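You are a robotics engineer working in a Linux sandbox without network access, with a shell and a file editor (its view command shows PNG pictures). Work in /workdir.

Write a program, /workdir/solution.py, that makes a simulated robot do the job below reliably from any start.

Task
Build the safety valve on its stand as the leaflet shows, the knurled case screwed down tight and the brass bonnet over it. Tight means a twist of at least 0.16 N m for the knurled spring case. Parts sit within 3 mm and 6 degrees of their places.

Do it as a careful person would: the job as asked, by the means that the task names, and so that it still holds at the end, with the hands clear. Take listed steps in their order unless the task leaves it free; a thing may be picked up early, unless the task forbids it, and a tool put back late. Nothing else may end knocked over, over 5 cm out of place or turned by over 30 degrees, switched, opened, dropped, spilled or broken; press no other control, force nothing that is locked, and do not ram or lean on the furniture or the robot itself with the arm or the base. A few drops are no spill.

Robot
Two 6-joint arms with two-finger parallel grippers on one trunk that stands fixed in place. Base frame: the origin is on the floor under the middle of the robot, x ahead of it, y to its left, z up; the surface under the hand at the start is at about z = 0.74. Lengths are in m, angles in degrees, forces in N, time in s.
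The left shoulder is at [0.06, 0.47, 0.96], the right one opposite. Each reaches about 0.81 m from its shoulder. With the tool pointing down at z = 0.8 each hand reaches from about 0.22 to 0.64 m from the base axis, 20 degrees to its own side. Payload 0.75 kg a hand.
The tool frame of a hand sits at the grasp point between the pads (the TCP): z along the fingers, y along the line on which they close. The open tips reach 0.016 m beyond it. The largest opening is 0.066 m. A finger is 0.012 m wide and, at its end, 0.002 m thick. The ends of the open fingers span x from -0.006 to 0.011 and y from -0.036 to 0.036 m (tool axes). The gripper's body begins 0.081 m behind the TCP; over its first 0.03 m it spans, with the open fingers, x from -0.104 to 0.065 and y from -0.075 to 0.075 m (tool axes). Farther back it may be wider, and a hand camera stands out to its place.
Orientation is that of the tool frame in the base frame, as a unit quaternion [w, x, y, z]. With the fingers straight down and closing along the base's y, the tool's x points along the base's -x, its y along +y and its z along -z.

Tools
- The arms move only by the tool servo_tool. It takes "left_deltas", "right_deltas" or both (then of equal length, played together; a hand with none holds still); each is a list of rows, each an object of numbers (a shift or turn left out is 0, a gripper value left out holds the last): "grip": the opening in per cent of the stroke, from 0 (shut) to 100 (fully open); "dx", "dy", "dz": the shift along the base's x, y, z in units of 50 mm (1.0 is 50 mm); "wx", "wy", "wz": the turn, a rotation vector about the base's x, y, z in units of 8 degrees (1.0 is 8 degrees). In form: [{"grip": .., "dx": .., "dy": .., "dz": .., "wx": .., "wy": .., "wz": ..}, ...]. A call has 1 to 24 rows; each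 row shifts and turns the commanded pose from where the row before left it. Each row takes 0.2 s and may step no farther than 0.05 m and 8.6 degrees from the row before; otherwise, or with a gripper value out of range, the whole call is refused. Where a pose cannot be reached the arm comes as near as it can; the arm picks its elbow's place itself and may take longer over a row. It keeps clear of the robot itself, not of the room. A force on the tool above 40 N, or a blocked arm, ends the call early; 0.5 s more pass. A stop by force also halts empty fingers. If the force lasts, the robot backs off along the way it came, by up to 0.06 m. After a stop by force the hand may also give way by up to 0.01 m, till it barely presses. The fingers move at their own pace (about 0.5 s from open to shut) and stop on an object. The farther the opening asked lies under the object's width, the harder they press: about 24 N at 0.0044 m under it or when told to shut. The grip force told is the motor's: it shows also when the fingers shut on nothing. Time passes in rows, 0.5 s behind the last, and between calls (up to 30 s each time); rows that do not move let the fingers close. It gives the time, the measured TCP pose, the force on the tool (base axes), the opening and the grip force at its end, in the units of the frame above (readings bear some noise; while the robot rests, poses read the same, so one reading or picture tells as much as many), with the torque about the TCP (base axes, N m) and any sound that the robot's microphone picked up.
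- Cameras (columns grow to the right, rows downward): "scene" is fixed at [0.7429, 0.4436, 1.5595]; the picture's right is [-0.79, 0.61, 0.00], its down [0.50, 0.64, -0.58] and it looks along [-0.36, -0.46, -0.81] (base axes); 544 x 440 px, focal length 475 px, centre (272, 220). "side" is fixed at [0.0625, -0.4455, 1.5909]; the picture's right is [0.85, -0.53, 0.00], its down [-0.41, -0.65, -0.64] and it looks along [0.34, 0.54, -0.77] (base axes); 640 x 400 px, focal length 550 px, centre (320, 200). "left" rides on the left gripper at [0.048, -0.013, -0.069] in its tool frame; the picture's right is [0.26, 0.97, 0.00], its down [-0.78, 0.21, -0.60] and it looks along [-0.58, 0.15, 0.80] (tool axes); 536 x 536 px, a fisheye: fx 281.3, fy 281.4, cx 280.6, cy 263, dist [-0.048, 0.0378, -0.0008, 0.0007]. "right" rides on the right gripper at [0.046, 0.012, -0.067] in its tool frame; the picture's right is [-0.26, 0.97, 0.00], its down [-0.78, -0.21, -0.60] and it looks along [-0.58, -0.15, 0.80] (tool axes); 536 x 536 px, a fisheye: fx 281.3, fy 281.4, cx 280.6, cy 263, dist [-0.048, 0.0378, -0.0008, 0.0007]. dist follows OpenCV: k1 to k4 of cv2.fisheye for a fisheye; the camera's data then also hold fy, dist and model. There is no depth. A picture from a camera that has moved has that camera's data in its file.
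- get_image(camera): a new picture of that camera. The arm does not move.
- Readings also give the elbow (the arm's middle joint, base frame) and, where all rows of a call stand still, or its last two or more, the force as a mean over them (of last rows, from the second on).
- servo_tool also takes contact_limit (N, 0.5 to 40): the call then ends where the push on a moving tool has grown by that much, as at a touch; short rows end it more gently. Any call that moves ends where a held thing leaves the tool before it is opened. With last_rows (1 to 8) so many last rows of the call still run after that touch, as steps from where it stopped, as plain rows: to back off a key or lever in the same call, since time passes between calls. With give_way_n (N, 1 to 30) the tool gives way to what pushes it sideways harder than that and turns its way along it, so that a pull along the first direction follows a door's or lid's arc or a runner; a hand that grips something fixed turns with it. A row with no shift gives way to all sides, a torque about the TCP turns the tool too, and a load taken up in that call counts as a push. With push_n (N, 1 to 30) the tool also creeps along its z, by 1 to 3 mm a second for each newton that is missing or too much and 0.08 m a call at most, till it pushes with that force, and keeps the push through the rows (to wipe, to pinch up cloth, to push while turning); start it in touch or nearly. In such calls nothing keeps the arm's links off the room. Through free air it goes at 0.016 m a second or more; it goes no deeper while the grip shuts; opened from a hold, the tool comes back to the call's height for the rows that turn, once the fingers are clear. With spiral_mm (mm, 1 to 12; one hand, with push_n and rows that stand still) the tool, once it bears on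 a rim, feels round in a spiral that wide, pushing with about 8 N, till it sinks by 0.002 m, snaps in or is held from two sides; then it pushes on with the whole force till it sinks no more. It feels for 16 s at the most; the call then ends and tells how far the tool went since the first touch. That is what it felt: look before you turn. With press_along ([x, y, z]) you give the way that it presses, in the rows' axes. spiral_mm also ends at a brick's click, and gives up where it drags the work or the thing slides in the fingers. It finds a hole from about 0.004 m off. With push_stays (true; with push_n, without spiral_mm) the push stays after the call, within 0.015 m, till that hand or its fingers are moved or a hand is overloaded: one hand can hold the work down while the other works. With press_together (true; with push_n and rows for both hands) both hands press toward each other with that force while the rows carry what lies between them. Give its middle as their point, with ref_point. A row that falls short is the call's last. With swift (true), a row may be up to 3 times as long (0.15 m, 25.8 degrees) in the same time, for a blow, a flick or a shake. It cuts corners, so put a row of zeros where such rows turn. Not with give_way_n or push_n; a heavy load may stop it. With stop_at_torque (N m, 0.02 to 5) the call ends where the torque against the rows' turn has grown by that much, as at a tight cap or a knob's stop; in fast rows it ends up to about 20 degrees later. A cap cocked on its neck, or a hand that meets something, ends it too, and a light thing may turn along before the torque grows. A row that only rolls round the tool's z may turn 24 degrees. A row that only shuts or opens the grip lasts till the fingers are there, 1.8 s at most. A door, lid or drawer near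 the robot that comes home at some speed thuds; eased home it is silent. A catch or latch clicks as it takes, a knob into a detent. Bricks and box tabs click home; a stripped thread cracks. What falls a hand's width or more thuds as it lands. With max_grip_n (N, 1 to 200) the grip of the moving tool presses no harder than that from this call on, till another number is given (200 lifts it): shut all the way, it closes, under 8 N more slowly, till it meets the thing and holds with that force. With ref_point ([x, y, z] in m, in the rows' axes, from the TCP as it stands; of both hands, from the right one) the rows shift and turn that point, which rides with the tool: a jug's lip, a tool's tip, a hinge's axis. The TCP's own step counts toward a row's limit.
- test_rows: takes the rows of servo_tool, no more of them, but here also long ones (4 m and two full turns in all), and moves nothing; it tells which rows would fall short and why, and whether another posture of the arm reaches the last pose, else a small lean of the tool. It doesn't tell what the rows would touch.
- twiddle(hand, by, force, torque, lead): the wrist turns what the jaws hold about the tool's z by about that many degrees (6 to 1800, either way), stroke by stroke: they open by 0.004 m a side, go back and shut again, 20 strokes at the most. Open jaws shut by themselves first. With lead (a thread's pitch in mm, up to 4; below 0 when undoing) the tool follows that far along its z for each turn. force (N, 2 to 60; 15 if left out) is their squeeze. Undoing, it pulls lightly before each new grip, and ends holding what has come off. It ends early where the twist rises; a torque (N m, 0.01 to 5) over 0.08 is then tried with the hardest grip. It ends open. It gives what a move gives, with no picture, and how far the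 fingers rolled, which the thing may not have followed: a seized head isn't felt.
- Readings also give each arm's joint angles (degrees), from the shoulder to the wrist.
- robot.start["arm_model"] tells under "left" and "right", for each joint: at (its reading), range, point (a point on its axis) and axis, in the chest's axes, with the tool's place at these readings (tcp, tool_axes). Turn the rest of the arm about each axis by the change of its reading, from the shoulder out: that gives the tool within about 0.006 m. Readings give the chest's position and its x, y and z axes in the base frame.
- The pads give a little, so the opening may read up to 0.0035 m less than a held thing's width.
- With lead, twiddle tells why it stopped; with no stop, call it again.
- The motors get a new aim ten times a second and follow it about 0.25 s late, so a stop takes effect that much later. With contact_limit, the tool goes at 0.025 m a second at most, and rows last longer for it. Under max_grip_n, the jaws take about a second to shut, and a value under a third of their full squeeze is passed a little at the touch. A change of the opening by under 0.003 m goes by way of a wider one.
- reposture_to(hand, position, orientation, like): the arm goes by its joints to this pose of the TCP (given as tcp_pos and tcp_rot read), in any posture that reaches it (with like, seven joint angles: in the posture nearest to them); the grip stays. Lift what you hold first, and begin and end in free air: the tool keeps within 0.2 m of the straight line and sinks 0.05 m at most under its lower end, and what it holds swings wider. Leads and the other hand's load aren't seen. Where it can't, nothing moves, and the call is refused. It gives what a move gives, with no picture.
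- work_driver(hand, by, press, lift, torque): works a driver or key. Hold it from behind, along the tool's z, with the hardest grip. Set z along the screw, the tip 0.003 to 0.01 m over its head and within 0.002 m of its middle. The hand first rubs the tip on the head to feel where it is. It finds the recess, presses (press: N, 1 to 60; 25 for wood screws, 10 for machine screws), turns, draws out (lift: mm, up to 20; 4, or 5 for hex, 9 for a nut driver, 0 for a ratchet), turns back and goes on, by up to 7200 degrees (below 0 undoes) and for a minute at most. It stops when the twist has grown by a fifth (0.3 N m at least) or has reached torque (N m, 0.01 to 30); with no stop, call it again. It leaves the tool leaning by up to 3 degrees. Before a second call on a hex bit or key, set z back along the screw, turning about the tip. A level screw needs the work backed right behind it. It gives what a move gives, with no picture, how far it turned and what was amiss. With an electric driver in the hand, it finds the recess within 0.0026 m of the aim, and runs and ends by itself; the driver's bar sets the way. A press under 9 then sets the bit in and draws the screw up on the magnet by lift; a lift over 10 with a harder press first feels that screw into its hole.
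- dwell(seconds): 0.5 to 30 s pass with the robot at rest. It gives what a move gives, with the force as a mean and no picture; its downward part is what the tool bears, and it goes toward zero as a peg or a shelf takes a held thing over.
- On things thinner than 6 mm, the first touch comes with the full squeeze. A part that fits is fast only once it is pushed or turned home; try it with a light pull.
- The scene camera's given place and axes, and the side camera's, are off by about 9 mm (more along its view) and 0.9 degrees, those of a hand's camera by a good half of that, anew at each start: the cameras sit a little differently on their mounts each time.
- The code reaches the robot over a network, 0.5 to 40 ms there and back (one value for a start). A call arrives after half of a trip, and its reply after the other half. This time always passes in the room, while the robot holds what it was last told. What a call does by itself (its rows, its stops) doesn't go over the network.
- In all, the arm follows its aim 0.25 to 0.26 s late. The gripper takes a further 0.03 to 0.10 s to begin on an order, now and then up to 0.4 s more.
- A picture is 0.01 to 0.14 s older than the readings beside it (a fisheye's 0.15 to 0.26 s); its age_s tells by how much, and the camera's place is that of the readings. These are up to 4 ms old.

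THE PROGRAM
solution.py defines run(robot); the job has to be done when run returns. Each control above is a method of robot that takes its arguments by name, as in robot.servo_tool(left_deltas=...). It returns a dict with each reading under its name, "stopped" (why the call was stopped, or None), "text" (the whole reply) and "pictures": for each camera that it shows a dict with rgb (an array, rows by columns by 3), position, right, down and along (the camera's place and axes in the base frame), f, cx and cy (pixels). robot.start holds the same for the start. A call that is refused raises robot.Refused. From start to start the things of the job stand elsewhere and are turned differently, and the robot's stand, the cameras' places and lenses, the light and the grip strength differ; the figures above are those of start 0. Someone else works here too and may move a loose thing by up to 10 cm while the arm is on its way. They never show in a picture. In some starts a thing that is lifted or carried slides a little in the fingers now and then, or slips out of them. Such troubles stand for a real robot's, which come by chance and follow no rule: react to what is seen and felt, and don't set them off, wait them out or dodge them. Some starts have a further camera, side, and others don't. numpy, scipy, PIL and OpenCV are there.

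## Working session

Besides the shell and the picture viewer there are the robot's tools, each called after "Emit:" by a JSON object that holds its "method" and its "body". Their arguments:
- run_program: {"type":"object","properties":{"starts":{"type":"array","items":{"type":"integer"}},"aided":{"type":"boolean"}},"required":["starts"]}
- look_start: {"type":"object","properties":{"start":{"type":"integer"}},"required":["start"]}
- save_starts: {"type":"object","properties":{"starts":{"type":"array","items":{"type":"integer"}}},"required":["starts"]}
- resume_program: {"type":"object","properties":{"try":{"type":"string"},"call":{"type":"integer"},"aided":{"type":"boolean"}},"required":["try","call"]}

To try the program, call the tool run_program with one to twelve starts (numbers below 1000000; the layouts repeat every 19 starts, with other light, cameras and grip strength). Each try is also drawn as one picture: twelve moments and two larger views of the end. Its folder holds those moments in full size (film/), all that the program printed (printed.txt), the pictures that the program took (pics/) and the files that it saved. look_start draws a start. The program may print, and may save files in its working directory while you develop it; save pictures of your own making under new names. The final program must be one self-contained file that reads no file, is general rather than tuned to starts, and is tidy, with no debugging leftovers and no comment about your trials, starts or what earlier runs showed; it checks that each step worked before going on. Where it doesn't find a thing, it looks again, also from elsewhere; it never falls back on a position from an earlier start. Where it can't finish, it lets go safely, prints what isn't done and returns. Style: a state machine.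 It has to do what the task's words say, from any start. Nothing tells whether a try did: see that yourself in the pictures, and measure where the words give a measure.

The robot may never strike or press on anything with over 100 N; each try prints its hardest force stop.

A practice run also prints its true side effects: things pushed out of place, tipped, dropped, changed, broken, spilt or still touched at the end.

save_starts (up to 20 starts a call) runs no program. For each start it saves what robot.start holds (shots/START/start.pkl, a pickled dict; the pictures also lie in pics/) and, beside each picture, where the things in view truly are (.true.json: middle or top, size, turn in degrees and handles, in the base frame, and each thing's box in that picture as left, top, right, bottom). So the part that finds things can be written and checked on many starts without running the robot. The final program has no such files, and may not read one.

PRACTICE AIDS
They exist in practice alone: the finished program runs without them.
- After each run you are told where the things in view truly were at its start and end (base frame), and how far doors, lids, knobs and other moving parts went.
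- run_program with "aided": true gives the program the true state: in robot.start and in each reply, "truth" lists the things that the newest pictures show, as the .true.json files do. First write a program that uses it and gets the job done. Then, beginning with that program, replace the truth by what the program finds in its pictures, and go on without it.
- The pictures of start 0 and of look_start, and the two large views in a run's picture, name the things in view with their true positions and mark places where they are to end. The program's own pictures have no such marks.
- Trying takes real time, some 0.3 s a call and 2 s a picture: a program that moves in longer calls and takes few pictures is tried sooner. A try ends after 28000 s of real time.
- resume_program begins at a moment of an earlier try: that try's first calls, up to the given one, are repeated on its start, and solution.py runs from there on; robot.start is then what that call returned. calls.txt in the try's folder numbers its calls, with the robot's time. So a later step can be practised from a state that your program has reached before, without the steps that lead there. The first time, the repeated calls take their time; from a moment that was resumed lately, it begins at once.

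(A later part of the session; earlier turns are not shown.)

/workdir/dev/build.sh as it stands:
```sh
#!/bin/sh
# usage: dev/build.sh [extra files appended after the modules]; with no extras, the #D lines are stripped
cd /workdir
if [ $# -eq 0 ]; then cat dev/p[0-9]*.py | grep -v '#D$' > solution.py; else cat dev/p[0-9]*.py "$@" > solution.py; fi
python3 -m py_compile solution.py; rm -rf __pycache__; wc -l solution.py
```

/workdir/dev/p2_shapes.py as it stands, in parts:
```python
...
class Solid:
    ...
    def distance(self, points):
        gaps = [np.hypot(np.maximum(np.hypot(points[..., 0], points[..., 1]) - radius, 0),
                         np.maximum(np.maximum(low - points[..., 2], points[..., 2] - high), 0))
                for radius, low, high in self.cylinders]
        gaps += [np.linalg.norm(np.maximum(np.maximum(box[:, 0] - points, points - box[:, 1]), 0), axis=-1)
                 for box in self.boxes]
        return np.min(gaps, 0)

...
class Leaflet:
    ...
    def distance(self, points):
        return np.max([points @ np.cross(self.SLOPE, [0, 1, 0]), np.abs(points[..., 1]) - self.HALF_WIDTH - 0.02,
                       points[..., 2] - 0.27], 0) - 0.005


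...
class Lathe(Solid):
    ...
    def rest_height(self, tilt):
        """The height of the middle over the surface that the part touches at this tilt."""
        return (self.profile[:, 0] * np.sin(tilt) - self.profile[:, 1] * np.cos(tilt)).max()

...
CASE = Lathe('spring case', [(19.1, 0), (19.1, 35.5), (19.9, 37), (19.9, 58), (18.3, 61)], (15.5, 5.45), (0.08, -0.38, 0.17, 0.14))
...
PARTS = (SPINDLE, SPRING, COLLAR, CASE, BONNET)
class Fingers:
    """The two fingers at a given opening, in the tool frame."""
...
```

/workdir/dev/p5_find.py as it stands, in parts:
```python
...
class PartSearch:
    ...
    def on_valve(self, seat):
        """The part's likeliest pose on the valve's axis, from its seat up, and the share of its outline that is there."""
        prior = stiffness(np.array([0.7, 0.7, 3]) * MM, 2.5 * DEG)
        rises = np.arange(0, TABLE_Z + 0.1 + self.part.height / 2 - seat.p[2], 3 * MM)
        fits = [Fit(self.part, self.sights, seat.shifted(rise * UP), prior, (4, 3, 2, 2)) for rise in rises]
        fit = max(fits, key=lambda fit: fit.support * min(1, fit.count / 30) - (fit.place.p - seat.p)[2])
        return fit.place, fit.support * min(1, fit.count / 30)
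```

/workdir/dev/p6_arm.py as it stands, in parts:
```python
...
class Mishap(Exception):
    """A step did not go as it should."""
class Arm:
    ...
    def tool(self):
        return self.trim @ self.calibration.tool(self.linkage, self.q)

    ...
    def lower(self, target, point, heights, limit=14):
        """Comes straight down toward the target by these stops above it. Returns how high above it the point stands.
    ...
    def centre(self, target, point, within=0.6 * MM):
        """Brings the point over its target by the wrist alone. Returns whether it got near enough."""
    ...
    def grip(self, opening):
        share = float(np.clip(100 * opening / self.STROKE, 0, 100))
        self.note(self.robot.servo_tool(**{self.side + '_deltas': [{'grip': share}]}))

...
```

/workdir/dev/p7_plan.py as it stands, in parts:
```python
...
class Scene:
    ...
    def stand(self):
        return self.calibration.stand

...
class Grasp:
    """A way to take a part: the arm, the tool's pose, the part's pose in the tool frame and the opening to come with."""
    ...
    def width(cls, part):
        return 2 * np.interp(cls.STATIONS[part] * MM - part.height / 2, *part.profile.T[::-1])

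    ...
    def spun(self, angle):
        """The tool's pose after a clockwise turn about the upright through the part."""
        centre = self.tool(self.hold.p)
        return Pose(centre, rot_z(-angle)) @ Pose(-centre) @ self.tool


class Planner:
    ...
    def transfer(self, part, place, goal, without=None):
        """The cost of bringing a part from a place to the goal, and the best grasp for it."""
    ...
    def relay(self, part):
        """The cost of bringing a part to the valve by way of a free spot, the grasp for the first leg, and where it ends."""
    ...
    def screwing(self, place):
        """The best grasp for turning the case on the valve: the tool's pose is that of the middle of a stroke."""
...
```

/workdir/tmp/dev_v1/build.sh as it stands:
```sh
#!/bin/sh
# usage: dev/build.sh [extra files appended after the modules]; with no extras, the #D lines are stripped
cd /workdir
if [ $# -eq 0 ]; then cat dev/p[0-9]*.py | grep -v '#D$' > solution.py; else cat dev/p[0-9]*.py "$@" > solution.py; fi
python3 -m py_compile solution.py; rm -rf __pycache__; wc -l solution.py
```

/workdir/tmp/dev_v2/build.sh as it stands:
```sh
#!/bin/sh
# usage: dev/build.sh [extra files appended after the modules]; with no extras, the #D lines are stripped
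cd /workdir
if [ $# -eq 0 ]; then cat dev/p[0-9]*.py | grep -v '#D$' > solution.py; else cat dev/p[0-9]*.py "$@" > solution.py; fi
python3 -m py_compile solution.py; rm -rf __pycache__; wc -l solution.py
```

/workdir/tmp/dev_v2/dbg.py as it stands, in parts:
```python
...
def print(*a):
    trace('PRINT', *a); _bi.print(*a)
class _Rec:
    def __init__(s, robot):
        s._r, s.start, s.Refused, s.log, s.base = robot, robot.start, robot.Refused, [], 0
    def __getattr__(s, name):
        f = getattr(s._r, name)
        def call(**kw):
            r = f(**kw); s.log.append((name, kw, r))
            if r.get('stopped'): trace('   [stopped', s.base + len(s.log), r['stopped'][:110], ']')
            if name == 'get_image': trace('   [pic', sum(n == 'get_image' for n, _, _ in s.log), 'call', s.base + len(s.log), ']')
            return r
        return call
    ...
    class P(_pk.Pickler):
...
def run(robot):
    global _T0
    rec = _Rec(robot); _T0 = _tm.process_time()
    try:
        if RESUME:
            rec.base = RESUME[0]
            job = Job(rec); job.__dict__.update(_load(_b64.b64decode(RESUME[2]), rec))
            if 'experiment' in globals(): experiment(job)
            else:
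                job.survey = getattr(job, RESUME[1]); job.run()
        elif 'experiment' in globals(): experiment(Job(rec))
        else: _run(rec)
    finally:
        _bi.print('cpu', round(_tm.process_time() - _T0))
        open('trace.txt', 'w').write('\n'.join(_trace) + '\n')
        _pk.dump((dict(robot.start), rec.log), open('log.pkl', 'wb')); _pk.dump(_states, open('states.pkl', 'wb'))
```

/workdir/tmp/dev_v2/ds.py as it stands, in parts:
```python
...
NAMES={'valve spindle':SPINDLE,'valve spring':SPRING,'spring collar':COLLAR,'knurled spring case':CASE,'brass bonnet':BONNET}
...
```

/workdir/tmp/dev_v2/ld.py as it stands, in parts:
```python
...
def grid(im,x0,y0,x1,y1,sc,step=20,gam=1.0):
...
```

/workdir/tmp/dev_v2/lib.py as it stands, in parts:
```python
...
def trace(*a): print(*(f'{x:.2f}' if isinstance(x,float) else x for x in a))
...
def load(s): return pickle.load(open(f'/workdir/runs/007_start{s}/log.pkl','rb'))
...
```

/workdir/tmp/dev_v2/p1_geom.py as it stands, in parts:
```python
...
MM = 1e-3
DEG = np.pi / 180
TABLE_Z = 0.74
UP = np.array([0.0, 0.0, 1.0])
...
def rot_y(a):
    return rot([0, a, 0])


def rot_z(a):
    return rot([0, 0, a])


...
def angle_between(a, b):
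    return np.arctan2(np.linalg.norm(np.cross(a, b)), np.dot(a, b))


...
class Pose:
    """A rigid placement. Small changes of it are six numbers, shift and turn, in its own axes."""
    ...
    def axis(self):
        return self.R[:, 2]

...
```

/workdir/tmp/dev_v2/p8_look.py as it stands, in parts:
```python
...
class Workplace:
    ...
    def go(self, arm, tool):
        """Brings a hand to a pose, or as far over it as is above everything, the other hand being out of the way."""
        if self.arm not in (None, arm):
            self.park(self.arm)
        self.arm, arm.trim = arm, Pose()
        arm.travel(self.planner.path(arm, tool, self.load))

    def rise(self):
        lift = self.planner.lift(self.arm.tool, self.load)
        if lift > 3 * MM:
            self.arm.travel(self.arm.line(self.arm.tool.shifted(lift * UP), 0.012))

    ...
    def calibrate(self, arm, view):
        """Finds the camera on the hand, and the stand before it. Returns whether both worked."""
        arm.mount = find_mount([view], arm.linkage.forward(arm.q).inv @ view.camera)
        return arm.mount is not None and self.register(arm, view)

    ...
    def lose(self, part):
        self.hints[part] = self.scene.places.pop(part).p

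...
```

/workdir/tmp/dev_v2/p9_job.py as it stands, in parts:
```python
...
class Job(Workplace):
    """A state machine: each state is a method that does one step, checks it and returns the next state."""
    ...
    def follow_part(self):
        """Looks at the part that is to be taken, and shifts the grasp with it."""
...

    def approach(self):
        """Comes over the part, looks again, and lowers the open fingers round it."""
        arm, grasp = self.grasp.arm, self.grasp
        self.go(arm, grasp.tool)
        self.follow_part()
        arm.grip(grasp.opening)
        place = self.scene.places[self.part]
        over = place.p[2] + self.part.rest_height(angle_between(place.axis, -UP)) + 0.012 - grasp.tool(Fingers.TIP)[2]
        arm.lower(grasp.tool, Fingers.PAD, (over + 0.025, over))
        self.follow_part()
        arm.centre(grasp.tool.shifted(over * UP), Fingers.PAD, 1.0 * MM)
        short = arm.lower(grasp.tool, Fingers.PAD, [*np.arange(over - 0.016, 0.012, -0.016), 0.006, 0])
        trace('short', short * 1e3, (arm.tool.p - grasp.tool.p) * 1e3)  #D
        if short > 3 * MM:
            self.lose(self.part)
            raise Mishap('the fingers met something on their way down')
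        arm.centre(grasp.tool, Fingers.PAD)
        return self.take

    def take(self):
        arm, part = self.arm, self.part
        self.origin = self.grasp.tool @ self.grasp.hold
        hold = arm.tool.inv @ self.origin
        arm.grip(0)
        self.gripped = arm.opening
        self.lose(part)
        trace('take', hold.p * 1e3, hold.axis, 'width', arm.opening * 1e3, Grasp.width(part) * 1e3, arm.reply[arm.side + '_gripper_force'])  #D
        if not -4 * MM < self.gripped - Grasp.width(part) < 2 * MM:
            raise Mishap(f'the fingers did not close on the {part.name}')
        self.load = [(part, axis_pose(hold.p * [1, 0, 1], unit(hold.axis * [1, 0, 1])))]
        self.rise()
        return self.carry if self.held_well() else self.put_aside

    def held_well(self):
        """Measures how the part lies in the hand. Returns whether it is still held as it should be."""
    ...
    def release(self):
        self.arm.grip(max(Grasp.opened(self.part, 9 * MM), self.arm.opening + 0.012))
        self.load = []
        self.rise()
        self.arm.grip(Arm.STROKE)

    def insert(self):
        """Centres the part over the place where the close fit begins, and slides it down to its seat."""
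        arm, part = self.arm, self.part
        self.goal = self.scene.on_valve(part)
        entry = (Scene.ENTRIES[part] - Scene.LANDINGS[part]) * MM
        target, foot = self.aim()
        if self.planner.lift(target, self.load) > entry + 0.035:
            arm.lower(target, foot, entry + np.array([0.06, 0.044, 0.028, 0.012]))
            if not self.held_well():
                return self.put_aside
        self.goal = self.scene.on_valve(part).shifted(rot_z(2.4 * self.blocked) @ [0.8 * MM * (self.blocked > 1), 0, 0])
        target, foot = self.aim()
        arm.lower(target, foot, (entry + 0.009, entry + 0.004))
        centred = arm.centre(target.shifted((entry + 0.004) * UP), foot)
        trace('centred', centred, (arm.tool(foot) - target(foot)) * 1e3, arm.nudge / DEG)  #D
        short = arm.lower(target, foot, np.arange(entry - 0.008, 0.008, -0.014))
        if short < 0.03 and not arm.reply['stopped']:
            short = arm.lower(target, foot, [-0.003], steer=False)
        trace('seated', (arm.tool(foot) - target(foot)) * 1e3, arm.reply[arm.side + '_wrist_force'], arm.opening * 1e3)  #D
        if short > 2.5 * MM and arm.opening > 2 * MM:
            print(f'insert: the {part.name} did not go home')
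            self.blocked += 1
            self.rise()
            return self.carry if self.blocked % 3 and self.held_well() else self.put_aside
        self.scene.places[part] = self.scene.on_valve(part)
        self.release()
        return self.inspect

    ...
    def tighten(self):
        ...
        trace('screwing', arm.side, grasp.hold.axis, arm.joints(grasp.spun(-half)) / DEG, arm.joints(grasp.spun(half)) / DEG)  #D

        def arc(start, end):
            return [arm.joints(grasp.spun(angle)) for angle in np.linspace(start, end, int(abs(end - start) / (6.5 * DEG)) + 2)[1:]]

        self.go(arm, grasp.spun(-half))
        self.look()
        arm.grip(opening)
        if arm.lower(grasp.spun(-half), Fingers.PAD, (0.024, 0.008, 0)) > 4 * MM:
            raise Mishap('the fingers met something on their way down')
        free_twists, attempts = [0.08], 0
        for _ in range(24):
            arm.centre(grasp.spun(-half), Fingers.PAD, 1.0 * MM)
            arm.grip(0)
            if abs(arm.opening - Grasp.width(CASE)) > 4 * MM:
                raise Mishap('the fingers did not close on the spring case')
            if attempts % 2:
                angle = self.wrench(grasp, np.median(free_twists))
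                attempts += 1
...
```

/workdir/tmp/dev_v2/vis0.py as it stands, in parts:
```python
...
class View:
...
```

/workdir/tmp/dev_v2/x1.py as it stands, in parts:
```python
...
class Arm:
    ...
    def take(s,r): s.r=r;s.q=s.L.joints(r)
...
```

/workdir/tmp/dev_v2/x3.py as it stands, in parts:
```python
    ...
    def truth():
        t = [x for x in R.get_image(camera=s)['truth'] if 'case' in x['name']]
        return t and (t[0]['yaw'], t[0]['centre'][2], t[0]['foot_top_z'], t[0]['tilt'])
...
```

```bash
cd /workdir; cat > dev/sub.py <<'E'
def sub(f,a,b,n=1):
    s=open(f'/workdir/dev/{f}.py').read(); assert s.count(a)==n,(f,a,s.count(a)); open(f'/workdir/dev/{f}.py','w').write(s.replace(a,b))
def cut(f,a,b,new):
    s=open(f'/workdir/dev/{f}.py').read(); i=s.index(a); j=s.index(b,i); open(f'/workdir/dev/{f}.py','w').write(s[:i]+new+s[j:])
E
cat >> dev/lib.py <<'E'
import io
def states(run,n=200):
    S=pickle.load(open(glob.glob(f'/workdir/runs/{run}*/states.pkl')[0],'rb'))
    class U(pickle.Unpickler):
        def persistent_load(s,k): return None if k in('robot','big','reply') else globals()[k]
    return [(n,name,U(io.BytesIO(d)).load()) for n,name,d in S[:n]]
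E
python3 - <<'E'
exec(open('dev/sub.py').read())
cut('p9_job','    def approach(self):','    def take(self):','''    def descend(self, tool, heights):
        """Lowers the open fingers toward a pose by these stops above it."""
        short = self.arm.lower(tool, Fingers.PAD, heights) - heights[-1]
        trace('descend', short * 1e3, (self.arm.tool.p - tool.p) * 1e3)  #D
        if self.arm.reply['stopped'] and short > 2 * MM or short > 5 * MM:
            self.planner.failed.append(tool)
            raise Mishap('the hand met something on its way down')

    def approach(self):
        """Comes over the part, looks again, and lowers the open fingers round it."""
        arm, grasp = self.grasp.arm, self.grasp
        self.go(arm, grasp.tool)
        self.follow_part()
        arm.grip(grasp.opening)
        place = self.scene.places[self.part]
        over = place.p[2] + self.part.rest_height(angle_between(place.axis, -UP)) + 0.012 - grasp.tool(Fingers.TIP)[2]
        self.descend(grasp.tool, (over + 0.025, over + 0.006))
        self.follow_part()
        self.descend(grasp.tool, (over,))
        arm.centre(grasp.tool, Fingers.PAD, 1.0 * MM)
        self.lose(self.part)
        self.descend(grasp.tool, [*np.arange(over - 0.016, 0.012, -0.016), 0.006, 0])
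        arm.centre(grasp.tool, Fingers.PAD)
        return self.take

''')
sub('p9_job','''        self.gripped = arm.opening
        self.lose(part)
''','''        self.gripped = arm.opening
''')
sub('p9_job','''< 2 * MM:
            raise Mishap(f'the fingers did not close on the {part.name}')''','''< 2 * MM:
            self.planner.failed.append(self.grasp.tool)
            raise Mishap(f'the fingers did not close on the {part.name}')''')
cut('p9_job','        centred = arm.centre(target.shifted','        self.scene.places[part] = self.scene.on_valve(part)\n        self.release()','''        centred = arm.centre(target, foot)
        trace('centred', centred, (arm.tool(foot) - target(foot)) * 1e3, arm.nudge / DEG)  #D
        short = arm.lower(target, foot, [*np.arange(entry - 0.008, 0.008, -0.014), -0.003]) if centred else entry
        trace('seated', (arm.tool(foot) - target(foot)) * 1e3, arm.reply[arm.side + '_wrist_force'], arm.opening * 1e3)  #D
        if short > min(entry - 0.005, 0.012):
            print(f'insert: the {part.name} did not go home')
            self.blocked += 1
            self.planner.failed.append(target)
            self.rise()
            return self.carry if self.held_well() and self.blocked % 3 else self.put_aside
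''')
sub('p9_job','''        if arm.lower(grasp.spun(-half), Fingers.PAD, (0.024, 0.008, 0)) > 4 * MM:
            raise Mishap('the fingers met something on their way down')
''','''        self.descend(grasp.spun(-half), (0.024, 0.008, 0))
''')
sub('dbg','''            r = f(**kw); s.log.append((name, kw, r))
''','''            r = f(**kw); s.log.append((name, kw, r))
            if r.get('t', 0) > s.start['t'] + 1000: raise _Cap()
''')
sub('dbg','class _Rec:','class _Cap(BaseException): pass\nclass _Rec:')
sub('dbg','''    finally:
''','''    except _Cap: print('TIME CAP')
    finally:
''')
E
grep stopped runs/017_start3/trace.txt; grep -v '\[pic\|register' runs/017_start3/trace.txt | cut -c1-150
```

```text
   [stopped 248 stopped in row 17 (left hand): the torque grew by the amount asked; the commanded pose is now the measured one ]
== survey call 0  t=0 cpu=0
stand [452.8   73.41 740.  ] -0.01 leaflet (array([660.,  20., 740.]), np.float64(-14.999999999999998)) bare 328
search bonnet 0.85 (array([337.49,  67.46, 778.59]), array([-0.,  0.,  1.]))
search spring case 0.85 (array([ 291.62, -125.78,  771.  ]), array([0., 0., 1.]))
search collar 0.86 (array([551.08, 151.65, 744.27]), array([-0.,  0.,  1.]))
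search spring 0.87 (array([362.81, 183.03, 755.  ]), array([-0., -0.,  1.]))
search spindle 0.80 (array([498.63,   0.43, 776.22]), array([-0.,  0.,  1.]))
== plan call 39 spindle t=56 cpu=20
plan direct 2.06
plan spindle left [-0.34  0.   -0.94] 27.00 [-47.61  58.7   47.58   2.53  54.01  -4.02] goal [452.8   73.41 800.  ] [0. 0. 1.]
remeasure spindle 0.87 84 0.87 [ 0.19 -0.04 -0.16] 0.07
remeasure spindle 0.85 88 0.85 [-0.05  0.05  0.01] 0.03
short 0.75 [0.64 0.61 0.74]
take [ 6.63 -0.07 15.21] [-0.35 -0.01 -0.94] width 7.90 9.00 33.10
hold 0.92 [-0.04  0.   -0.41] [ 0.1  -0.27 -0.04] width 7.90
== carry call 63 spindle t=99 cpu=21
hold 0.93 [-0.11 -0.13 -0.72] [-0.78  0.2   0.3 ] width 7.90
== insert call 66 spindle t=103 cpu=21
hold 0.95 [0.03 0.04 0.2 ] [ 0.27  0.22 -0.11] width 7.90
centred True [ 1.36 -0.4  16.38] [-0.14  0.35  0.  ]
seated [ 0.46 -0.51  0.83] [-0.1, 0.6, 2.2] 7.90
== inspect call 83 spindle t=120 cpu=22
inspect spindle 0.86 (array([0.25, 0.3 , 0.25]), np.float64(0.4318145496482006))
== plan call 86 spring t=123 cpu=22
plan direct 0.32
plan spring left [-0.17 -0.   -0.98] 34.20 [-40.9   28.94 110.06 -10.43  33.92  49.6 ] goal [452.87  73.5  796.  ] [0. 0. 1.]
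remeasure spring 0.96 58 0.96 [ 0.16  0.35 -0.  ] 0.06
remeasure spring 0.89 58 0.89 [-0.06 -0.05 -0.03] 0.05
short 0.13 [-0.78  0.35  0.13]
take [ 2.9   0.28 14.59] [-0.17  0.   -0.99] width 15.60 16.20 32.70
hold 0.88 [0.01 0.18 0.83] [ 3.95 -0.11 -0.55] width 15.60
== carry call 104 spring t=144 cpu=23
hold 0.91 [-0.2   0.1   0.65] [-0.67 -0.35  0.08] width 15.60
== insert call 107 spring t=148 cpu=23
centred True [ 0.08 -0.25 57.16] [0.31 0.33 0.  ]
seated [ 0.11 -0.23 -0.91] [1.8, -1.0, 1.5] 15.60
== inspect call 118 spring t=160 cpu=23
inspect spring 0.96 (array([-0.39, -0.12, -2.12]), np.float64(0.3278133520134533))
== plan call 121 collar t=163 cpu=23
plan direct 0.35
plan collar left [-0.17 -0.   -0.98] 40.60 [-33.35  55.6   59.     1.33  55.57  -1.86] goal [452.81  73.46 815.6 ] [0. 0. 1.]
remeasure collar 0.87 59 0.87 [-0.55  0.23  0.3 ] 0.00
remeasure collar 0.76 59 0.76 [-0.02 -0.04  0.11] 0.02
short -0.29 [-0.43 -0.32 -0.32]
take [ 3.08  0.58 13.41] [-0.19 -0.01 -0.98] width 22.00 22.60 33.10
hold 0.76 [ 0.02 -0.2  -0.81] [ 0.03  0.09 -0.01] width 22.00
== carry call 135 collar t=181 cpu=24
hold 0.77 [ 0.23 -0.14 -0.5 ] [-2.16 -0.2   0.45] width 22.00
== insert call 138 collar t=183 cpu=24
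centred True [-0.27  0.33 32.33] [-0.61  0.12  0.  ]
seated [ 0.4  -0.57  1.53] [-2.6, 1.9, 6.0] 22.10
== inspect call 145 collar t=193 cpu=24
inspect collar 0.87 (array([-0.12,  0.18,  0.29]), np.float64(1.5891609489893062))
== plan call 148 spring case t=196 cpu=24
plan direct 1.75
plan spring case left [-0.34 -0.   -0.94] 57.80 [-68.78  56.86  50.56  -0.12  52.71   3.08] goal [452.55  73.64 800.7 ] [0. 0. 1.]
remeasure spring case 0.85 129 0.85 [-0.16 -0.86 -0.02] 0.13
remeasure spring case 0.84 132 0.84 [-0.61  0.18  0.44] 0.04
short -1.09 [-0.44  0.49 -1.11]
take [ 4.49  0.11 23.71] [-0.35  0.01 -0.94] width 39.50 39.80 33.10
hold 0.91 [-0.29 -0.01 -1.  ] [ 0.7   0.08 -0.25] width 39.50
== carry call 163 spring case t=214 cpu=25
hold 0.90 [ 0.12 -0.11 -0.12] [-0.16  0.22  0.06] width 39.50
== insert call 166 spring case t=217 cpu=25
hold 0.85 [ 0.15 -0.28 -0.14] [-0.04  0.52  0.02] width 39.50
centred True [-0.36  0.29 14.45] [-0.1  -0.42  0.  ]
seated [ 0.21 -0.13  0.51] [-1.1, 1.4, 5.8] 39.50
== inspect call 177 spring case t=231 cpu=25
inspect spring case 0.85 (array([-0.78,  0.64,  6.31]), np.float64(1.8247754739257107))
== tighten call 180 spring case t=233 cpu=26
screwing left [ 0.  0. -1.] [-45.44  50.72  54.22   0.67  75.18 -59.78] [-45.65  50.67  54.32   0.97  74.98  59.93]
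stroke False 60.19 0.06 [-0.19  0.07 -0.52] 39.50
stroke False 60.22 0.07 [0.11 0.88 4.43] 39.80
stroke False 60.31 0.05 [0.13 0.97 2.88] 39.30
stroke False 60.58 0.10 [-0.04  0.45  2.55] 39.40
stroke False 60.47 0.07 [-0.01  0.81  0.55] 39.50
stroke False 60.19 0.07 [-0.08  0.62  3.16] 39.50
stroke False 59.83 0.07 [0.07 1.15 0.82] 39.20
stroke False 59.91 0.08 [-0.06  0.82  0.64] 39.50
stroke False 59.99 0.09 [-0.32  0.22  1.4 ] 39.10
stroke False 59.83 0.10 [-0.14  1.07  1.78] 39.10
stroke False 60.05 0.07 [-0.09  0.3   5.62] 39.70
   [stopped 248 stopped in row 17 (left hand): the torque grew by the amount asked; the commanded pose is now the measured one ]
stroke True 38.13 -0.20 [-0.23  1.45 -0.16] 39.00
wrench 0.07 [0.2  0.23 0.22 0.28 0.25] 0.25
== inspect call 262 spring case t=406 cpu=26
inspect spring case 0.90 (array([-0.47,  0.34,  0.36]), np.float64(0.1507060335661527))
== plan call 265 bonnet t=410 cpu=27
plan direct 0.52
plan bonnet left [-0.17 -0.   -0.98] 66.00 [-55.09  35.82  92.66  -1.48  41.69  11.11] goal [452.6  73.6 802.3] [0. 0. 1.]
remeasure bonnet 0.94 94 0.94 [-0.09  0.32 -0.12] 0.15
remeasure bonnet 0.91 102 0.91 [-0.11 -0.08  0.24] 0.04
short 1.16 [0.24 0.18 1.13]
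take [ 1.97 -0.23  6.87] [-0.19 -0.01 -0.98] width 47.80 48.03 32.50
hold 0.83 [-1.17 -0.18 -1.64] [ 1.58 -0.84 -0.27] width 47.80
== carry call 282 bonnet t=429 cpu=28
hold 0.79 [ 0.02 -0.07  0.03] [-0.07 -0.    0.01] width 47.80
== insert call 285 bonnet t=432 cpu=28
centred True [ 0.12  0.13 66.52] [0.11 0.4  0.  ]
seated [-0.29 -0.62  0.27] [-1.9, 1.0, 3.2] 47.80
== inspect call 295 bonnet t=444 cpu=28
inspect bonnet 0.81 (array([-0.27, -0.55,  0.16]), np.float64(1.0005843798027818))
== withdraw call 298 bonnet t=447 cpu=28
PRINT The valve is built; the case holds 0.25 N m.
```

```bash
cd /workdir; cat shots/12/pics/000_scene.true.json | head -c 2500; echo; ls tmp/*.py; cat dev/ds.py
```

```text
{"time_s": 0.0, "things": [{"name": "valve spindle", "centre": [0.256, 0.106, 0.749], "size": [0.024, 0.024, 0.072], "yaw": -42.0, "tilt": 98, "foot_top_z": [0.73, 0.768], "box": [343, 339, 380, 369]}, {"name": "valve spring", "centre": [0.337, -0.027, 0.748], "size": [0.017, 0.017, 0.03], "yaw": 91.0, "tilt": 90, "foot_top_z": [0.736, 0.76], "box": [308, 270, 326, 282]}, {"name": "spring collar", "centre": [0.484, 0.18, 0.751], "size": [0.023, 0.023, 0.009], "yaw": -5.0, "tilt": 47, "foot_top_z": [0.739, 0.763], "box": [190, 366, 205, 384]}, {"name": "brass bonnet", "centre": [0.537, -0.169, 0.778], "size": [0.058, 0.058, 0.077], "yaw": -56.0, "tilt": 0, "foot_top_z": [0.74, 0.817], "box": [198, 164, 233, 217]}, {"name": "knurled spring case", "centre": [0.441, -0.114, 0.77], "size": [0.04, 0.04, 0.061], "yaw": 44.0, "tilt": 0, "foot_top_z": [0.74, 0.801], "box": [250, 201, 274, 242]}, {"name": "safety valve leaflet", "centre": [0.746, -0.061, 0.873], "size": [0.42, 0.193, 0.265], "yaw": -95.0, "tilt": 0, "foot_top_z": [0.74, 1.005], "box": [0, 37, 180, 347]}]}
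tmp/ba0.py
tmp/f2.py
tmp/k.py
tmp/m.py
tmp/mont.py
tmp/t.py
tmp/t1.py
tmp/t10.py
tmp/t11.py
tmp/t2.py
tmp/t20.py
tmp/t21.py
tmp/t22.py
tmp/t3.py
tmp/t4.py
tmp/t5.py
tmp/t6.py
tmp/t7.py
tmp/t8.py
tmp/t9.py
exec(open('/workdir/dev/lib.py').read())
LK={h:Linkage(h) for h in('left','right')}
def views_of(s):
    L=load(s);out={}
    for h in('left','right'):
        E=[e for e in L if e['h']==h];V=[]
        for e in E:
            v=View(e['pic'],e['r'][h+'_gripper_width']);v.read=read_pose(e['r'],h);v.r=e['r'];v.truth=e['truth'];v.q=LK[h].joints(e['r']);v.h=h;V.append(v)
        m=find_mount([V[0],V[12],V[13]],V[0].read.inv@V[0].camera)
        for v in V: v.mount=m;v.camera=v.read@m
        out[h]=V
    return out
def coarse(v,guess):
    G=np.stack(np.meshgrid(np.arange(-60,60,3.),np.arange(-60,60,3.),np.arange(-20,21,5.)),-1).reshape(-1,3)*MM
    place=v.camera.inv@Pose(guess);rows=BENCH.outline(place.inv.p)[::3]
    px,n=v.trace(rows,place);U=v.pixels(place(rows[:,:3]+G[:,None]))
    d=v.sample(U+3*n)-v.sample(U-3*n)
    sc=np.tanh((d*rows[:,6:]).sum(-1)/.1).mean(1)
    return Pose(guess+G[sc.argmax()])
def calibrated(s,verbose=False):
    VV=views_of(s);C=Calibration();C.values[:2]={2:(.360,.022),6:(.405,-.071),12:(.402,.024),16:(.405,.024)}[s]
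    for h in VV:
        for i,v in enumerate(VV[h][:12]):
            e,S,N=C.expectation(LK[h],v.q,v.mount);cov=S@C.covariance@S.T+N;start=None
            if i==0: start=v.camera.inv@coarse(v,C.stand.p)
            f=Fit(BENCH,[Sight(v,Pose(),[(v.fingers,v.mount.inv)])],e,np.linalg.inv(cov),(10,8,6,4,3,2,2) if i<3 else (5,4,3,2,2),start)
            if verbose: print(h,i,f.count,round(f.support,2),e.change_to(f.place)*np.r_[[1e3]*3,[1/DEG]*3])
            v.fit=f
            if f.support>.45 and f.count>60: C.add(LK[h],v.q,v.mount,f)
    for h in VV:
        for v in VV[h]:
            e,S,N=C.expectation(LK[h],v.q,v.mount)
            f=Fit(BENCH,[Sight(v,Pose(),[(v.fingers,v.mount.inv)])],e,np.linalg.inv(N),(3,2,2))
            v.camera=C.stand@(f.place if f.support>.45 else e).inv;v.tool=v.camera@v.mount.inv
    return C,VV

NAMES={'valve spindle':SPINDLE,'valve spring':SPRING,'spring collar':COLLAR,'knurled spring case':CASE,'brass bonnet':BONNET}
def rect_overlay(v,body,place,half,n=300,dots=True,cam=None):
    cam=cam or v.camera;c=place.p;d=unit(c-cam.p);x=unit(np.cross(d,UP));y=np.cross(d,x)
    g=np.linspace(-half,half,n);P=c+g[None,:,None]*x+g[:,None,None]*y
    im=np.clip(v.sample(v.pixels(cam.inv(P)))[...,::-1]*300,0,255).astype('u1').copy()
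    if dots:
        Q=place(body.outline(place.inv(cam.p))[:,:3])-cam.p;Q=Q/(Q@d)[:,None]*np.linalg.norm(c-cam.p)
        for u in (np.c_[Q@x,Q@y]+half)/(2*half)*(n-1): cv2.circle(im,tuple((u*16).astype(int)),12,(255,0,255),-1,cv2.LINE_AA,4)
    return im
```

```bash
cd /workdir; cat > dev/truth.py <<'E'
exec(open('/workdir/dev/ds.py').read())
def things(s):
    T={}
    for f in glob.glob(f'/workdir/shots/{s}/pics/*.true.json'):
        for t in json.load(open(f))['things']: T[t['name']]=t
    return T
class Rob:
    def __init__(s,n): s.start=pickle.load(open(f'/workdir/shots/{n}/start.pkl','rb'))
def true_job(s):
    job=Job(Rob(s));T=things(s)
    for arm in job.arms:
        v=View(job.robot.start['pictures'][arm.side],arm.opening);job.calibrate(arm,v)
    for n,t in T.items():
        if n in NAMES: job.scene.places[NAMES[n]]=Pose(t['centre'],rot_z(t['yaw']*DEG)@rot_y(t['tilt']*DEG))
    t=T.get('safety valve leaflet')
    if t:
        R=rot_z((t['yaw']+90)*DEG);job.scene.leaflet=Pose([*t['centre'][:2],TABLE_Z]-R[:,0]*.0965,R)
    sp=grid(np.arange(0.27, 0.5, 0.015), np.arange(-0.33, 0.25, 0.015), [TABLE_Z]);job.scene.bare=sp[job.scene.distance(sp+.003*UP)>.045]
    return job
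E
cat > tmp/t.py <<'E'
exec(open('/workdir/dev/truth.py').read())
def trace(*a): pass
for s in map(int,sys.argv[1:]):
    job=true_job(s);sc=job.scene;P=job.planner;out=[]
    for part in PARTS:
        t0=time.time()
        if part not in sc.places: out.append(f'{part.name} ?');sc.places[part]=sc.on_valve(part);continue
        c,g=P.transfer(part,sc.places[part],sc.on_valve(part));o=f'{part.name[-6:]} x{sc.places[part].p[0]:.2f} {c:.1f}'
        if g:o+=f' {g.arm.side[0]}{np.degrees(np.arcsin(g.hold.axis[0])):.0f} o{(g.opening-Grasp.width(part))*500:.0f}'
        if c>9: o+=f' relay {P.relay(part)[0]:.1f}'
        if time.time()-t0>5:o+=f' [{time.time()-t0:.0f}s]'
        out.append(o);sc.places[part]=sc.on_valve(part)
        if part is CASE:
            g=P.screwing(sc.on_valve(CASE));out.append('screw '+(f'{g.arm.side[0]}{np.degrees(np.arcsin(g.hold.axis[0])):.0f}' if g else 'NONE'))
    print(s,sc.stand.p[:2],' | '.join(out),flush=True)
E
(python3 tmp/t.py 0 1 2 3 4 5 6 7 8 9 > tmp/o1 & python3 tmp/t.py 10 11 12 13 14 15 16 17 18 > tmp/o2; wait); cat tmp/o1 tmp/o2
```

```text
0 [0.45 0.08] pindle x0.30 0.3 l-10 o9 | spring x0.43 0.9 l-10 o9 | collar x0.37 0.3 l-10 o9 | g case x0.32 2.8 l-30 o9 | screw l0 | bonnet x0.54 3.2 r-30 o9
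1 [0.4  0.13] pindle x0.28 0.0 l0 o9 | spring x0.51 1.2 l-20 o9 | collar x0.48 0.0 l0 o9 | g case x0.47 3.9 r-30 o9 | screw l0 | bonnet x0.29 0.3 l0 o9
2 [0.36 0.03] pindle x0.36 0.3 r-10 o9 | spring x0.49 1.2 r-10 o9 | collar x0.48 0.0 l0 o9 | g case x0.50 1.5 l-20 o9 | screw l0 | bonnet x0.48 0.6 r-10 o9
3 [0.45 0.07] pindle x0.50 2.0 l-20 o9 | spring x0.36 0.3 l-10 o9 | collar x0.55 0.3 l-10 o9 | g case x0.29 1.7 l-20 o9 | screw l0 | bonnet x0.34 0.5 l-10 o9
4 [0.4  0.03] pindle x0.46 1.0 r-20 o9 | spring x0.38 inf relay 6.1 [32s] | collar x0.48 0.3 l-10 o9 | g case x0.50 1.3 r-20 o9 | screw l0 | bonnet x0.28 0.5 l-10 o9
5 [0.41 0.02] pindle x0.53 0.8 l-10 o9 | spring x0.42 1.0 r-10 o9 | collar x0.31 0.3 l-10 o9 | g case x0.55 1.8 r-20 o9 | screw l0 | bonnet x0.42 1.3 r-20 o9
6 [ 0.41 -0.08] pindle x0.26 0.0 r0 o9 | spring x0.34 2.2 l-20 o9 | collar x0.44 2.8 l-20 o9 | g case x0.46 0.0 r0 o9 | screw r0 | bonnet x0.54 0.6 r-10 o9
7 [0.45 0.07] pindle x0.36 0.3 l-10 o9 | spring x0.56 1.0 l-20 o9 | collar x0.30 0.2 l0 o9 | g case x0.44 2.5 l-30 o9 | screw l0 | bonnet x0.58 2.9 r-30 o9
8 [ 0.4  -0.08] pindle x0.31 0.0 r0 o9 | spring x0.30 2.2 l-20 o9 | collar x0.33 2.2 l-20 o9 | g case x0.47 0.0 r0 o9 | screw r0 | bonnet x0.52 1.6 r-20 o9
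9 [ 0.41 -0.07] pindle x0.25 0.3 r-10 o9 | spring x0.34 0.1 r0 o9 | collar x0.49 1.9 l-20 o9 | g case x0.51 1.3 r-20 o9 | screw r0 | bonnet x0.43 0.3 r0 o9
10 [ 0.41 -0.03] pindle x0.55 2.3 l-30 o9 | spring x0.37 0.3 r-10 o9 | collar x0.52 1.0 l-10 o9 | g case x0.36 0.3 r-10 o9 | screw r0 | bonnet x0.48 0.5 r-10 o9
11 [ 0.36 -0.03] pindle x0.41 0.0 r0 o9 | spring x0.29 0.0 r0 o9 | collar x0.50 0.3 l-10 o9 | g case x0.49 1.2 r-20 o9 | screw r0 | bonnet x0.52 0.3 r0 o9
12 [0.39 0.04] pindle x0.26 8.1 r52 o9 | spring x0.34 9.4 r-52 o9 relay 7.7 [58s] | collar x0.48 2.2 l-30 o9 | g case x0.44 1.0 r-20 o9 | screw l0 | bonnet x0.54 1.3 r-20 o9
13 [ 0.4  -0.13] pindle x0.33 0.0 r0 o9 | spring x0.49 6.7 l-45 o9 | collar x0.29 0.0 r0 o9 | g case x0.40 0.0 r0 o9 | screw r0 | bonnet x0.54 0.3 r0 o9
14 [ 0.35 -0.02] pindle x0.41 0.0 r0 o9 | spring x0.25 0.6 l-10 o9 | collar x0.48 0.3 l-10 o9 | g case x0.34 0.0 r0 o9 | screw r0 | bonnet x0.49 1.1 r-10 o9
15 [0.4  0.02] pindle x0.23 0.5 l-10 o9 | spring x0.40 0.3 l-10 o9 | collar x0.42 1.5 r-10 o9 | g case x0.27 0.9 r-10 o9 | screw l0 | bonnet x0.48 1.1 r-10 o9
16 [0.4  0.02] pindle x0.49 0.3 l-10 o9 | spring x0.49 1.0 r-20 o9 | collar x0.36 0.8 r-10 o9 | g case x0.31 0.3 l-10 o9 | screw l0 | bonnet x0.52 1.2 r-10 o9
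17 [ 0.4  -0.13] pindle x0.49 0.0 r0 o9 | spring x0.43 4.2 r-30 o9 | collar x0.52 0.3 r-10 o9 | g case x0.33 0.0 r0 o9 | screw r0 | bonnet x0.39 0.3 r0 o9
18 [0.4  0.03] pindle x0.31 0.3 l-10 o9 | spring x0.49 0.9 l-10 o9 | collar x0.46 0.3 l0 o9 | g case x0.29 0.3 l-10 o9 | screw l0 | bonnet x0.53 1.7 r-20 o9
```

```bash
cd /workdir; dev/build.sh dev/dbg.py
```

```text
1763 solution.py
```

Emit:
{"method": "run_program", "body": {"starts": [2,12], "aided": true}}

```text
start 2: the program ran to its end; ended at 514 s after 342 calls; force stops 0; side effects: none; picture: runs/018_start2/film.png
truly, at the start (base frame, m): valve spindle middle [0.356, -0.128, 0.776], turned -156.0 degrees; valve spring middle [0.491, -0.042, 0.755], turned -53.0 degrees; spring collar middle [0.485, 0.242, 0.744], turned 150.0 degrees; brass bonnet middle [0.48, -0.132, 0.778], turned -129.0 degrees; knurled spring case middle [0.502, 0.011, 0.77], turned 95.0 degrees; safety valve leaflet middle [0.71, 0.056, 0.873], turned -97.0 degrees
truly, at the end (base frame, m): valve spindle middle [0.355, 0.025, 0.8], turned -145.0 degrees; valve spring middle [0.354, 0.025, 0.796], turned -45.0 degrees; spring collar middle [0.355, 0.025, 0.816], turned 119.0 degrees; brass bonnet middle [0.356, 0.026, 0.802], turned -108.0 degrees; knurled spring case middle [0.355, 0.025, 0.795], turned 117.0 degrees; steam whistle middle [0.525, -0.615, 0.754], turned -82.0 degrees; card box left front ear middle [0.441, -0.763, 0.741], turned to 0.0 degrees (shut 90.0, open 0.0)
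truly, parts that move: card box left inner wall turns from 90 (shut) to 0 (open) degrees: 0 at the start, 0 to 0 on the way, 0 at the end; card box left front ear turns from 90 (shut) to 0 (open) degrees: 0 at the start, 0 to 0 on the way, 0 at the end; card box left wall top turns from 90 (shut) to 0 (open) degrees: 0 at the start, 0 to 0 on the way, 0 at the end
approach: the spring case is not where it was
The valve is built; the case holds 0.24 N m.
cpu 36

start 12: the program ran to its end; ended at 1002 s after 557 calls; force stops 0; side effects: none; picture: runs/018_start12/film.png
truly, at the start (base frame, m): valve spindle middle [0.256, 0.106, 0.749], turned -42.0 degrees; valve spring middle [0.337, -0.027, 0.748], turned 91.0 degrees; spring collar middle [0.484, 0.18, 0.751], turned -5.0 degrees; brass bonnet middle [0.537, -0.169, 0.778], turned -56.0 degrees; knurled spring case middle [0.441, -0.114, 0.77], turned 44.0 degrees; safety valve leaflet middle [0.746, -0.061, 0.873], turned -95.0 degrees
truly, at the end (base frame, m): valve spindle middle [0.256, 0.106, 0.749], turned -42.0 degrees; valve spring middle [0.337, -0.027, 0.748], turned 91.0 degrees; spring collar middle [0.484, 0.18, 0.751], turned -5.0 degrees; brass bonnet middle [0.537, -0.169, 0.778], turned -56.0 degrees; knurled spring case middle [0.441, -0.114, 0.77], turned 44.0 degrees; steam whistle middle [0.575, -0.615, 0.754], turned -82.0 degrees; card box left front ear middle [0.491, -0.763, 0.741], turned to 0.0 degrees (shut 90.0, open 0.0); card box left inner wall middle [0.575, -0.708, 0.741], turned to 0.0 degrees (shut 90.0, open 0.0); card box left wall top middle [0.575, -0.735, 0.741], turned to 0.0 degrees (shut 90.0, open 0.0); card box left outer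 wall middle [0.575, -0.762, 0.741], turned to 0.0 degrees (shut 90.0, open 0.0)
truly, parts that move: card box left front ear turns from 90 (shut) to 0 (open) degrees: 0 at the start, 0 to 0 on the way, 0 at the end; card box left inner wall turns from 90 (shut) to 0 (open) degrees: 0 at the start, 0 to 0 on the way, 0 at the end; card box left wall top turns from 90 (shut) to 0 (open) degrees: 0 at the start, 0 to 0 on the way, 0 at the end; card box left outer wall turns from 90 (shut) to 0 (open) degrees: 0 at the start, 0 to 0 on the way, 0 at the end; card box left back ear turns from 90 (shut) to 0 (open) degrees: 0 at the start, 0 to 0 on the way, 0 at the end; card box front wall turns from 90 (shut) to 0 (open) degrees: 0 at the start, 0 to 0 on the way, 0 at the end; card box back wall turns from 90 (shut) to 0 (open) degrees: -0 at the start, -0 to -0 on the way, -0 at the end
TIME CAP
cpu 195
```

```bash
cd /workdir; cat > dev/tr.sh <<'E'
#!/bin/sh
# usage: tr.sh RUN [from,to] : the trace without picture/register lines
grep -v '\[pic\|register' /workdir/runs/$1*/trace.txt | sed 's/array//g; s/np.float64//g; s/\([0-9]\.[0-9][0-9]\)[0-9]*/\1/g' | cut -c1-160 | sed -n "${2:-1,\$}p"
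E
chmod +x dev/tr.sh; dev/tr.sh 018_start12 1,50; dev/tr.sh 018_start2 | grep -v '^remeasure\|^plan\|^hold\|^descend'
```

```text
== survey call 0  t=0 cpu=0
stand [ 227.6  -110.63  740.  ] -105.45 leaflet (([556.,  60., 740.]), (-14.99)) bare 794
search bonnet 0.14 (([304.86, 477.17, 768.99]), ([ 0.94, -0.35, -0.  ]))
search spring case 0.22 (([161.75, 134.66, 759.86]), ([-0.97,  0.25,  0.  ]))
search collar 0.00 None
search spring 0.00 None
search spindle 0.18 (([ 210.82, -461.11,  748.95]), ([-0.27, -0.95, -0.14]))
== locate call 52 bonnet t=86 cpu=98
search bonnet 0.15 (([ 262.95, -143.52,  789.85]), ([ 0.15, -0.86, -0.48]))
search bonnet 0.00 None
search bonnet 0.17 (([258.53, 142.97, 785.59]), ([ 0.02, -0.74,  0.68]))
search bonnet 0.38 (([461.8, -72.6, 778.1]), ([ 0., -0.,  1.]))
search bonnet 0.00 None
search bonnet 0.08 (([387.61, -23.57, 768.99]), ([-0.93,  0.37,  0.  ]))
search bonnet 0.00 None
search bonnet 0.09 (([427.83, 301.27, 769.01]), ([-0.95,  0.32, -0.  ]))
search bonnet 0.00 None
search bonnet 0.02 (([612.26, 306.62, 768.98]), ([ 0.87, -0.49, -0.  ]))
search bonnet 0.09 (([402.01, 431.33, 769.02]), ([ 0.97, -0.25, -0.  ]))
search bonnet 0.02 (([587.31, 475.21, 769.  ]), ([1.  , 0.08, 0.  ]))
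== locate call 170 spring case t=336 cpu=138
search spring case 0.41 (([ 256.85, -131.44,  786.4 ]), ([-0.48,  0.54,  0.69]))
search spring case 0.00 None
search spring case 0.07 (([ 403.05, -305.08,  759.86]), ([0.29, 0.96, 0.  ]))
search spring case 0.32 (([253.07, 150.89, 772.99]), ([0.5 , 0.62, 0.6 ]))
search spring case 0.00 None
search spring case 0.46 (([421.4 , -56.72, 780.83]), ([ 0.47,  0.78, -0.41]))
search spring case 0.00 None
search spring case 0.37 (([530.27, -26.96, 770.98]), ([-0.39, -0.25,  0.89]))
search spring case 0.00 None
search spring case 0.15 (([ 161.58, -347.98,  759.81]), ([0.3 , 0.95, 0.  ]))
search spring case 0.44 (([206.09, 259.49, 759.9 ]), ([-0.96,  0.26, -0.  ]))
search spring case 0.07 (([232.09, 270.78, 759.89]), ([-0.25, -0.97, -0.  ]))
search spring case 0.00 None
search spring case 0.46 (([381.79, 305.  , 778.71]), ([-0.11, -0.46,  0.88]))
search spring case 0.01 (([409.35, 319.91, 770.49]), ([-0.,  0.,  1.]))
search spring case 0.12 (([353.57, 343.66, 760.01]), ([-1.  ,  0.03,  0.  ]))
search spring case 0.02 (([652.1 , 395.48, 770.52]), ([ 0., -0.,  1.]))
== locate call 333 collar t=621 cpu=176
search collar 0.25 (([ 260.33, -162.47,  761.29]), ([ 0.17,  0.99, -0.  ]))
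search collar 0.09 (([ 163.41, -201.59,  748.81]), ([ 0.39, -0.11,  0.91]))
search collar 0.09 (([165.48, -30.88, 751.31]), ([0.75, 0.66, 0.  ]))
search collar 0.22 (([434.81, -53.35, 765.32]), ([0.88, 0.48, 0.  ]))
search collar 0.32 (([400.04, -19.31, 751.28]), ([ 0.99, -0.15, -0.  ]))
search collar 0.00 None
search collar 0.00 None
search collar 0.04 (([399.35, 301.79, 751.3 ]), ([ 1.  , -0.01,  0.  ]))
search collar 0.00 None
search collar 0.01 (([583.75, 335.02, 751.3 ]), ([-0.93,  0.37,  0.  ]))
search collar 0.11 (([425.52, 455.5 , 751.4 ]), ([0.41, 0.91, 0.  ]))
== survey call 0  t=0 cpu=0
stand [356.    22.58 740.  ] -0.62 leaflet (([620.,  60., 740.]), (-9.0)) bare 361
search bonnet 0.87 (([ 479.65, -135.85,  778.26]), ([-0.,  0.,  1.]))
search spring case 0.92 (([503.28,   6.93, 770.24]), ([-0., -0.,  1.]))
search collar 0.82 (([488.17, 237.95, 744.66]), ([0., 0., 1.]))
search spring 0.86 (([491.52, -45.88, 754.98]), ([-0., -0.,  1.]))
search spindle 0.83 (([ 355.6 , -130.44,  775.98]), ([-0.,  0.,  1.]))
== plan call 39 spindle t=64 cpu=25
take [ 3.3  -0.35 16.44] [-0.17  0.01 -0.99] width 7.60 9.00 32.70
== carry call 64 spindle t=114 cpu=26
== insert call 67 spindle t=117 cpu=26
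centred True [ 0.26 -0.42 13.82] [-0.45  0.38  0.  ]
seated [0.1  0.51 0.55] [0.5, 0.2, 6.0] 7.80
== inspect call 84 spindle t=135 cpu=27
inspect spindle 0.93 (([-0.21, -0.12,  0.58]), (0.30))
== plan call 87 spring t=138 cpu=27
take [ 3.16 -0.21 15.25] [-0.18  0.01 -0.98] width 15.50 16.20 32.70
== carry call 108 spring t=162 cpu=28
== insert call 111 spring t=165 cpu=28
centred True [ 0.25  0.1  60.05] [-0.06  0.13  0.  ]
seated [-0.11  0.83 -1.49] [0.1, 0.3, 3.1] 15.50
== inspect call 121 spring t=177 cpu=28
inspect spring 0.97 (([-0.52,  0.19, -1.41]), (0.44))
== plan call 124 collar t=180 cpu=29
take [ 2.54 -0.2  12.03] [-0.01  0.   -1.  ] width 21.80 22.60 33.10
== carry call 141 collar t=204 cpu=29
== insert call 144 collar t=208 cpu=30
centred True [ 0.24 -0.33 30.33] [ 0.15 -0.14  0.  ]
seated [ 0.28 -0.77  0.57] [0.9, 0.3, 5.9] 21.80
== inspect call 151 collar t=217 cpu=30
inspect collar 0.89 (([-0.83, -0.06,  0.46]), (1.87))
== plan call 154 spring case t=220 cpu=30
PRINT approach: the spring case is not where it was
== recover call 157 spring case t=225 cpu=30
== locate call 160 spring case t=227 cpu=30
search spring case 0.91 (([573.85,  39.41, 770.35]), ([0., 0., 1.]))
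== plan call 169 spring case t=237 cpu=31
take [ 8.44  0.24 22.4 ] [-0.52 -0.   -0.86] width 39.40 39.80 33.20
== carry call 191 spring case t=261 cpu=32
== insert call 194 spring case t=265 cpu=32
centred True [-0.69  0.45 13.08] [-0.4   0.12  0.  ]
seated [-0.03 -0.4   0.06] [-2.4, 1.7, 5.5] 39.40
== inspect call 211 spring case t=283 cpu=32
inspect spring case 0.86 (([-0.43,  0.19,  6.14]), (0.09))
== tighten call 214 spring case t=287 cpu=33
screwing left [ 0.  0. -1.] [-55.03  45.39  64.35  -2.26  72.25 -55.1 ] [-55.16  45.07  64.96  -2.07  71.69  64.7 ]
stroke False 59.92 0.04 [-0.28  0.02 -0.06] 39.20
stroke False 59.73 0.07 [-0.17  0.92 -4.54] 39.40
stroke False 59.53 0.08 [-0.35  0.58 -6.62] 39.00
stroke False 59.67 0.07 [-0.31  0.54 -6.58] 39.40
stroke False 59.97 0.08 [-0.64 -0.1  -7.38] 39.60
stroke False 59.79 0.06 [-0.84 -0.59 -8.43] 39.60
stroke False 59.99 0.03 [-0.59 -0.03 -6.94] 39.40
stroke False 59.90 0.05 [-0.33  0.02 -7.13] 39.20
stroke False 59.98 0.07 [-0.21  0.34 -8.39] 39.40
stroke False 59.73 0.04 [-0.1   0.71 -8.2 ] 39.70
stroke False 59.85 0.05 [-0.49 -0.04 -9.26] 39.40
   [stopped 288 stopped in row 18 (left hand): the torque grew by the amount asked; the commanded pose is now the measured one ]
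stroke True 47.61 -0.29 [ 0.11  0.92 -8.68] 39.40
wrench 0.07 [0.21 0.24 0.24] 0.24
== inspect call 300 spring case t=461 cpu=34
inspect spring case 0.89 (([-0.53,  0.24,  0.29]), (0.08))
== plan call 303 bonnet t=465 cpu=35
take [1.75 0.55 5.6 ] [-0.18  0.   -0.98] width 47.80 48.03 33.10
== carry call 321 bonnet t=490 cpu=35
== insert call 324 bonnet t=493 cpu=35
centred True [-0.27 -0.1  65.45] [-0.02  0.25  0.  ]
seated [0.42 0.31 0.27] [-0.6, -0.8, 2.7] 47.80
== inspect call 338 bonnet t=507 cpu=35
inspect bonnet 0.89 (([ 0.92,  0.85, -0.33]), (0.49))
== withdraw call 341 bonnet t=510 cpu=36
PRINT The valve is built; the case holds 0.24 N m.
```

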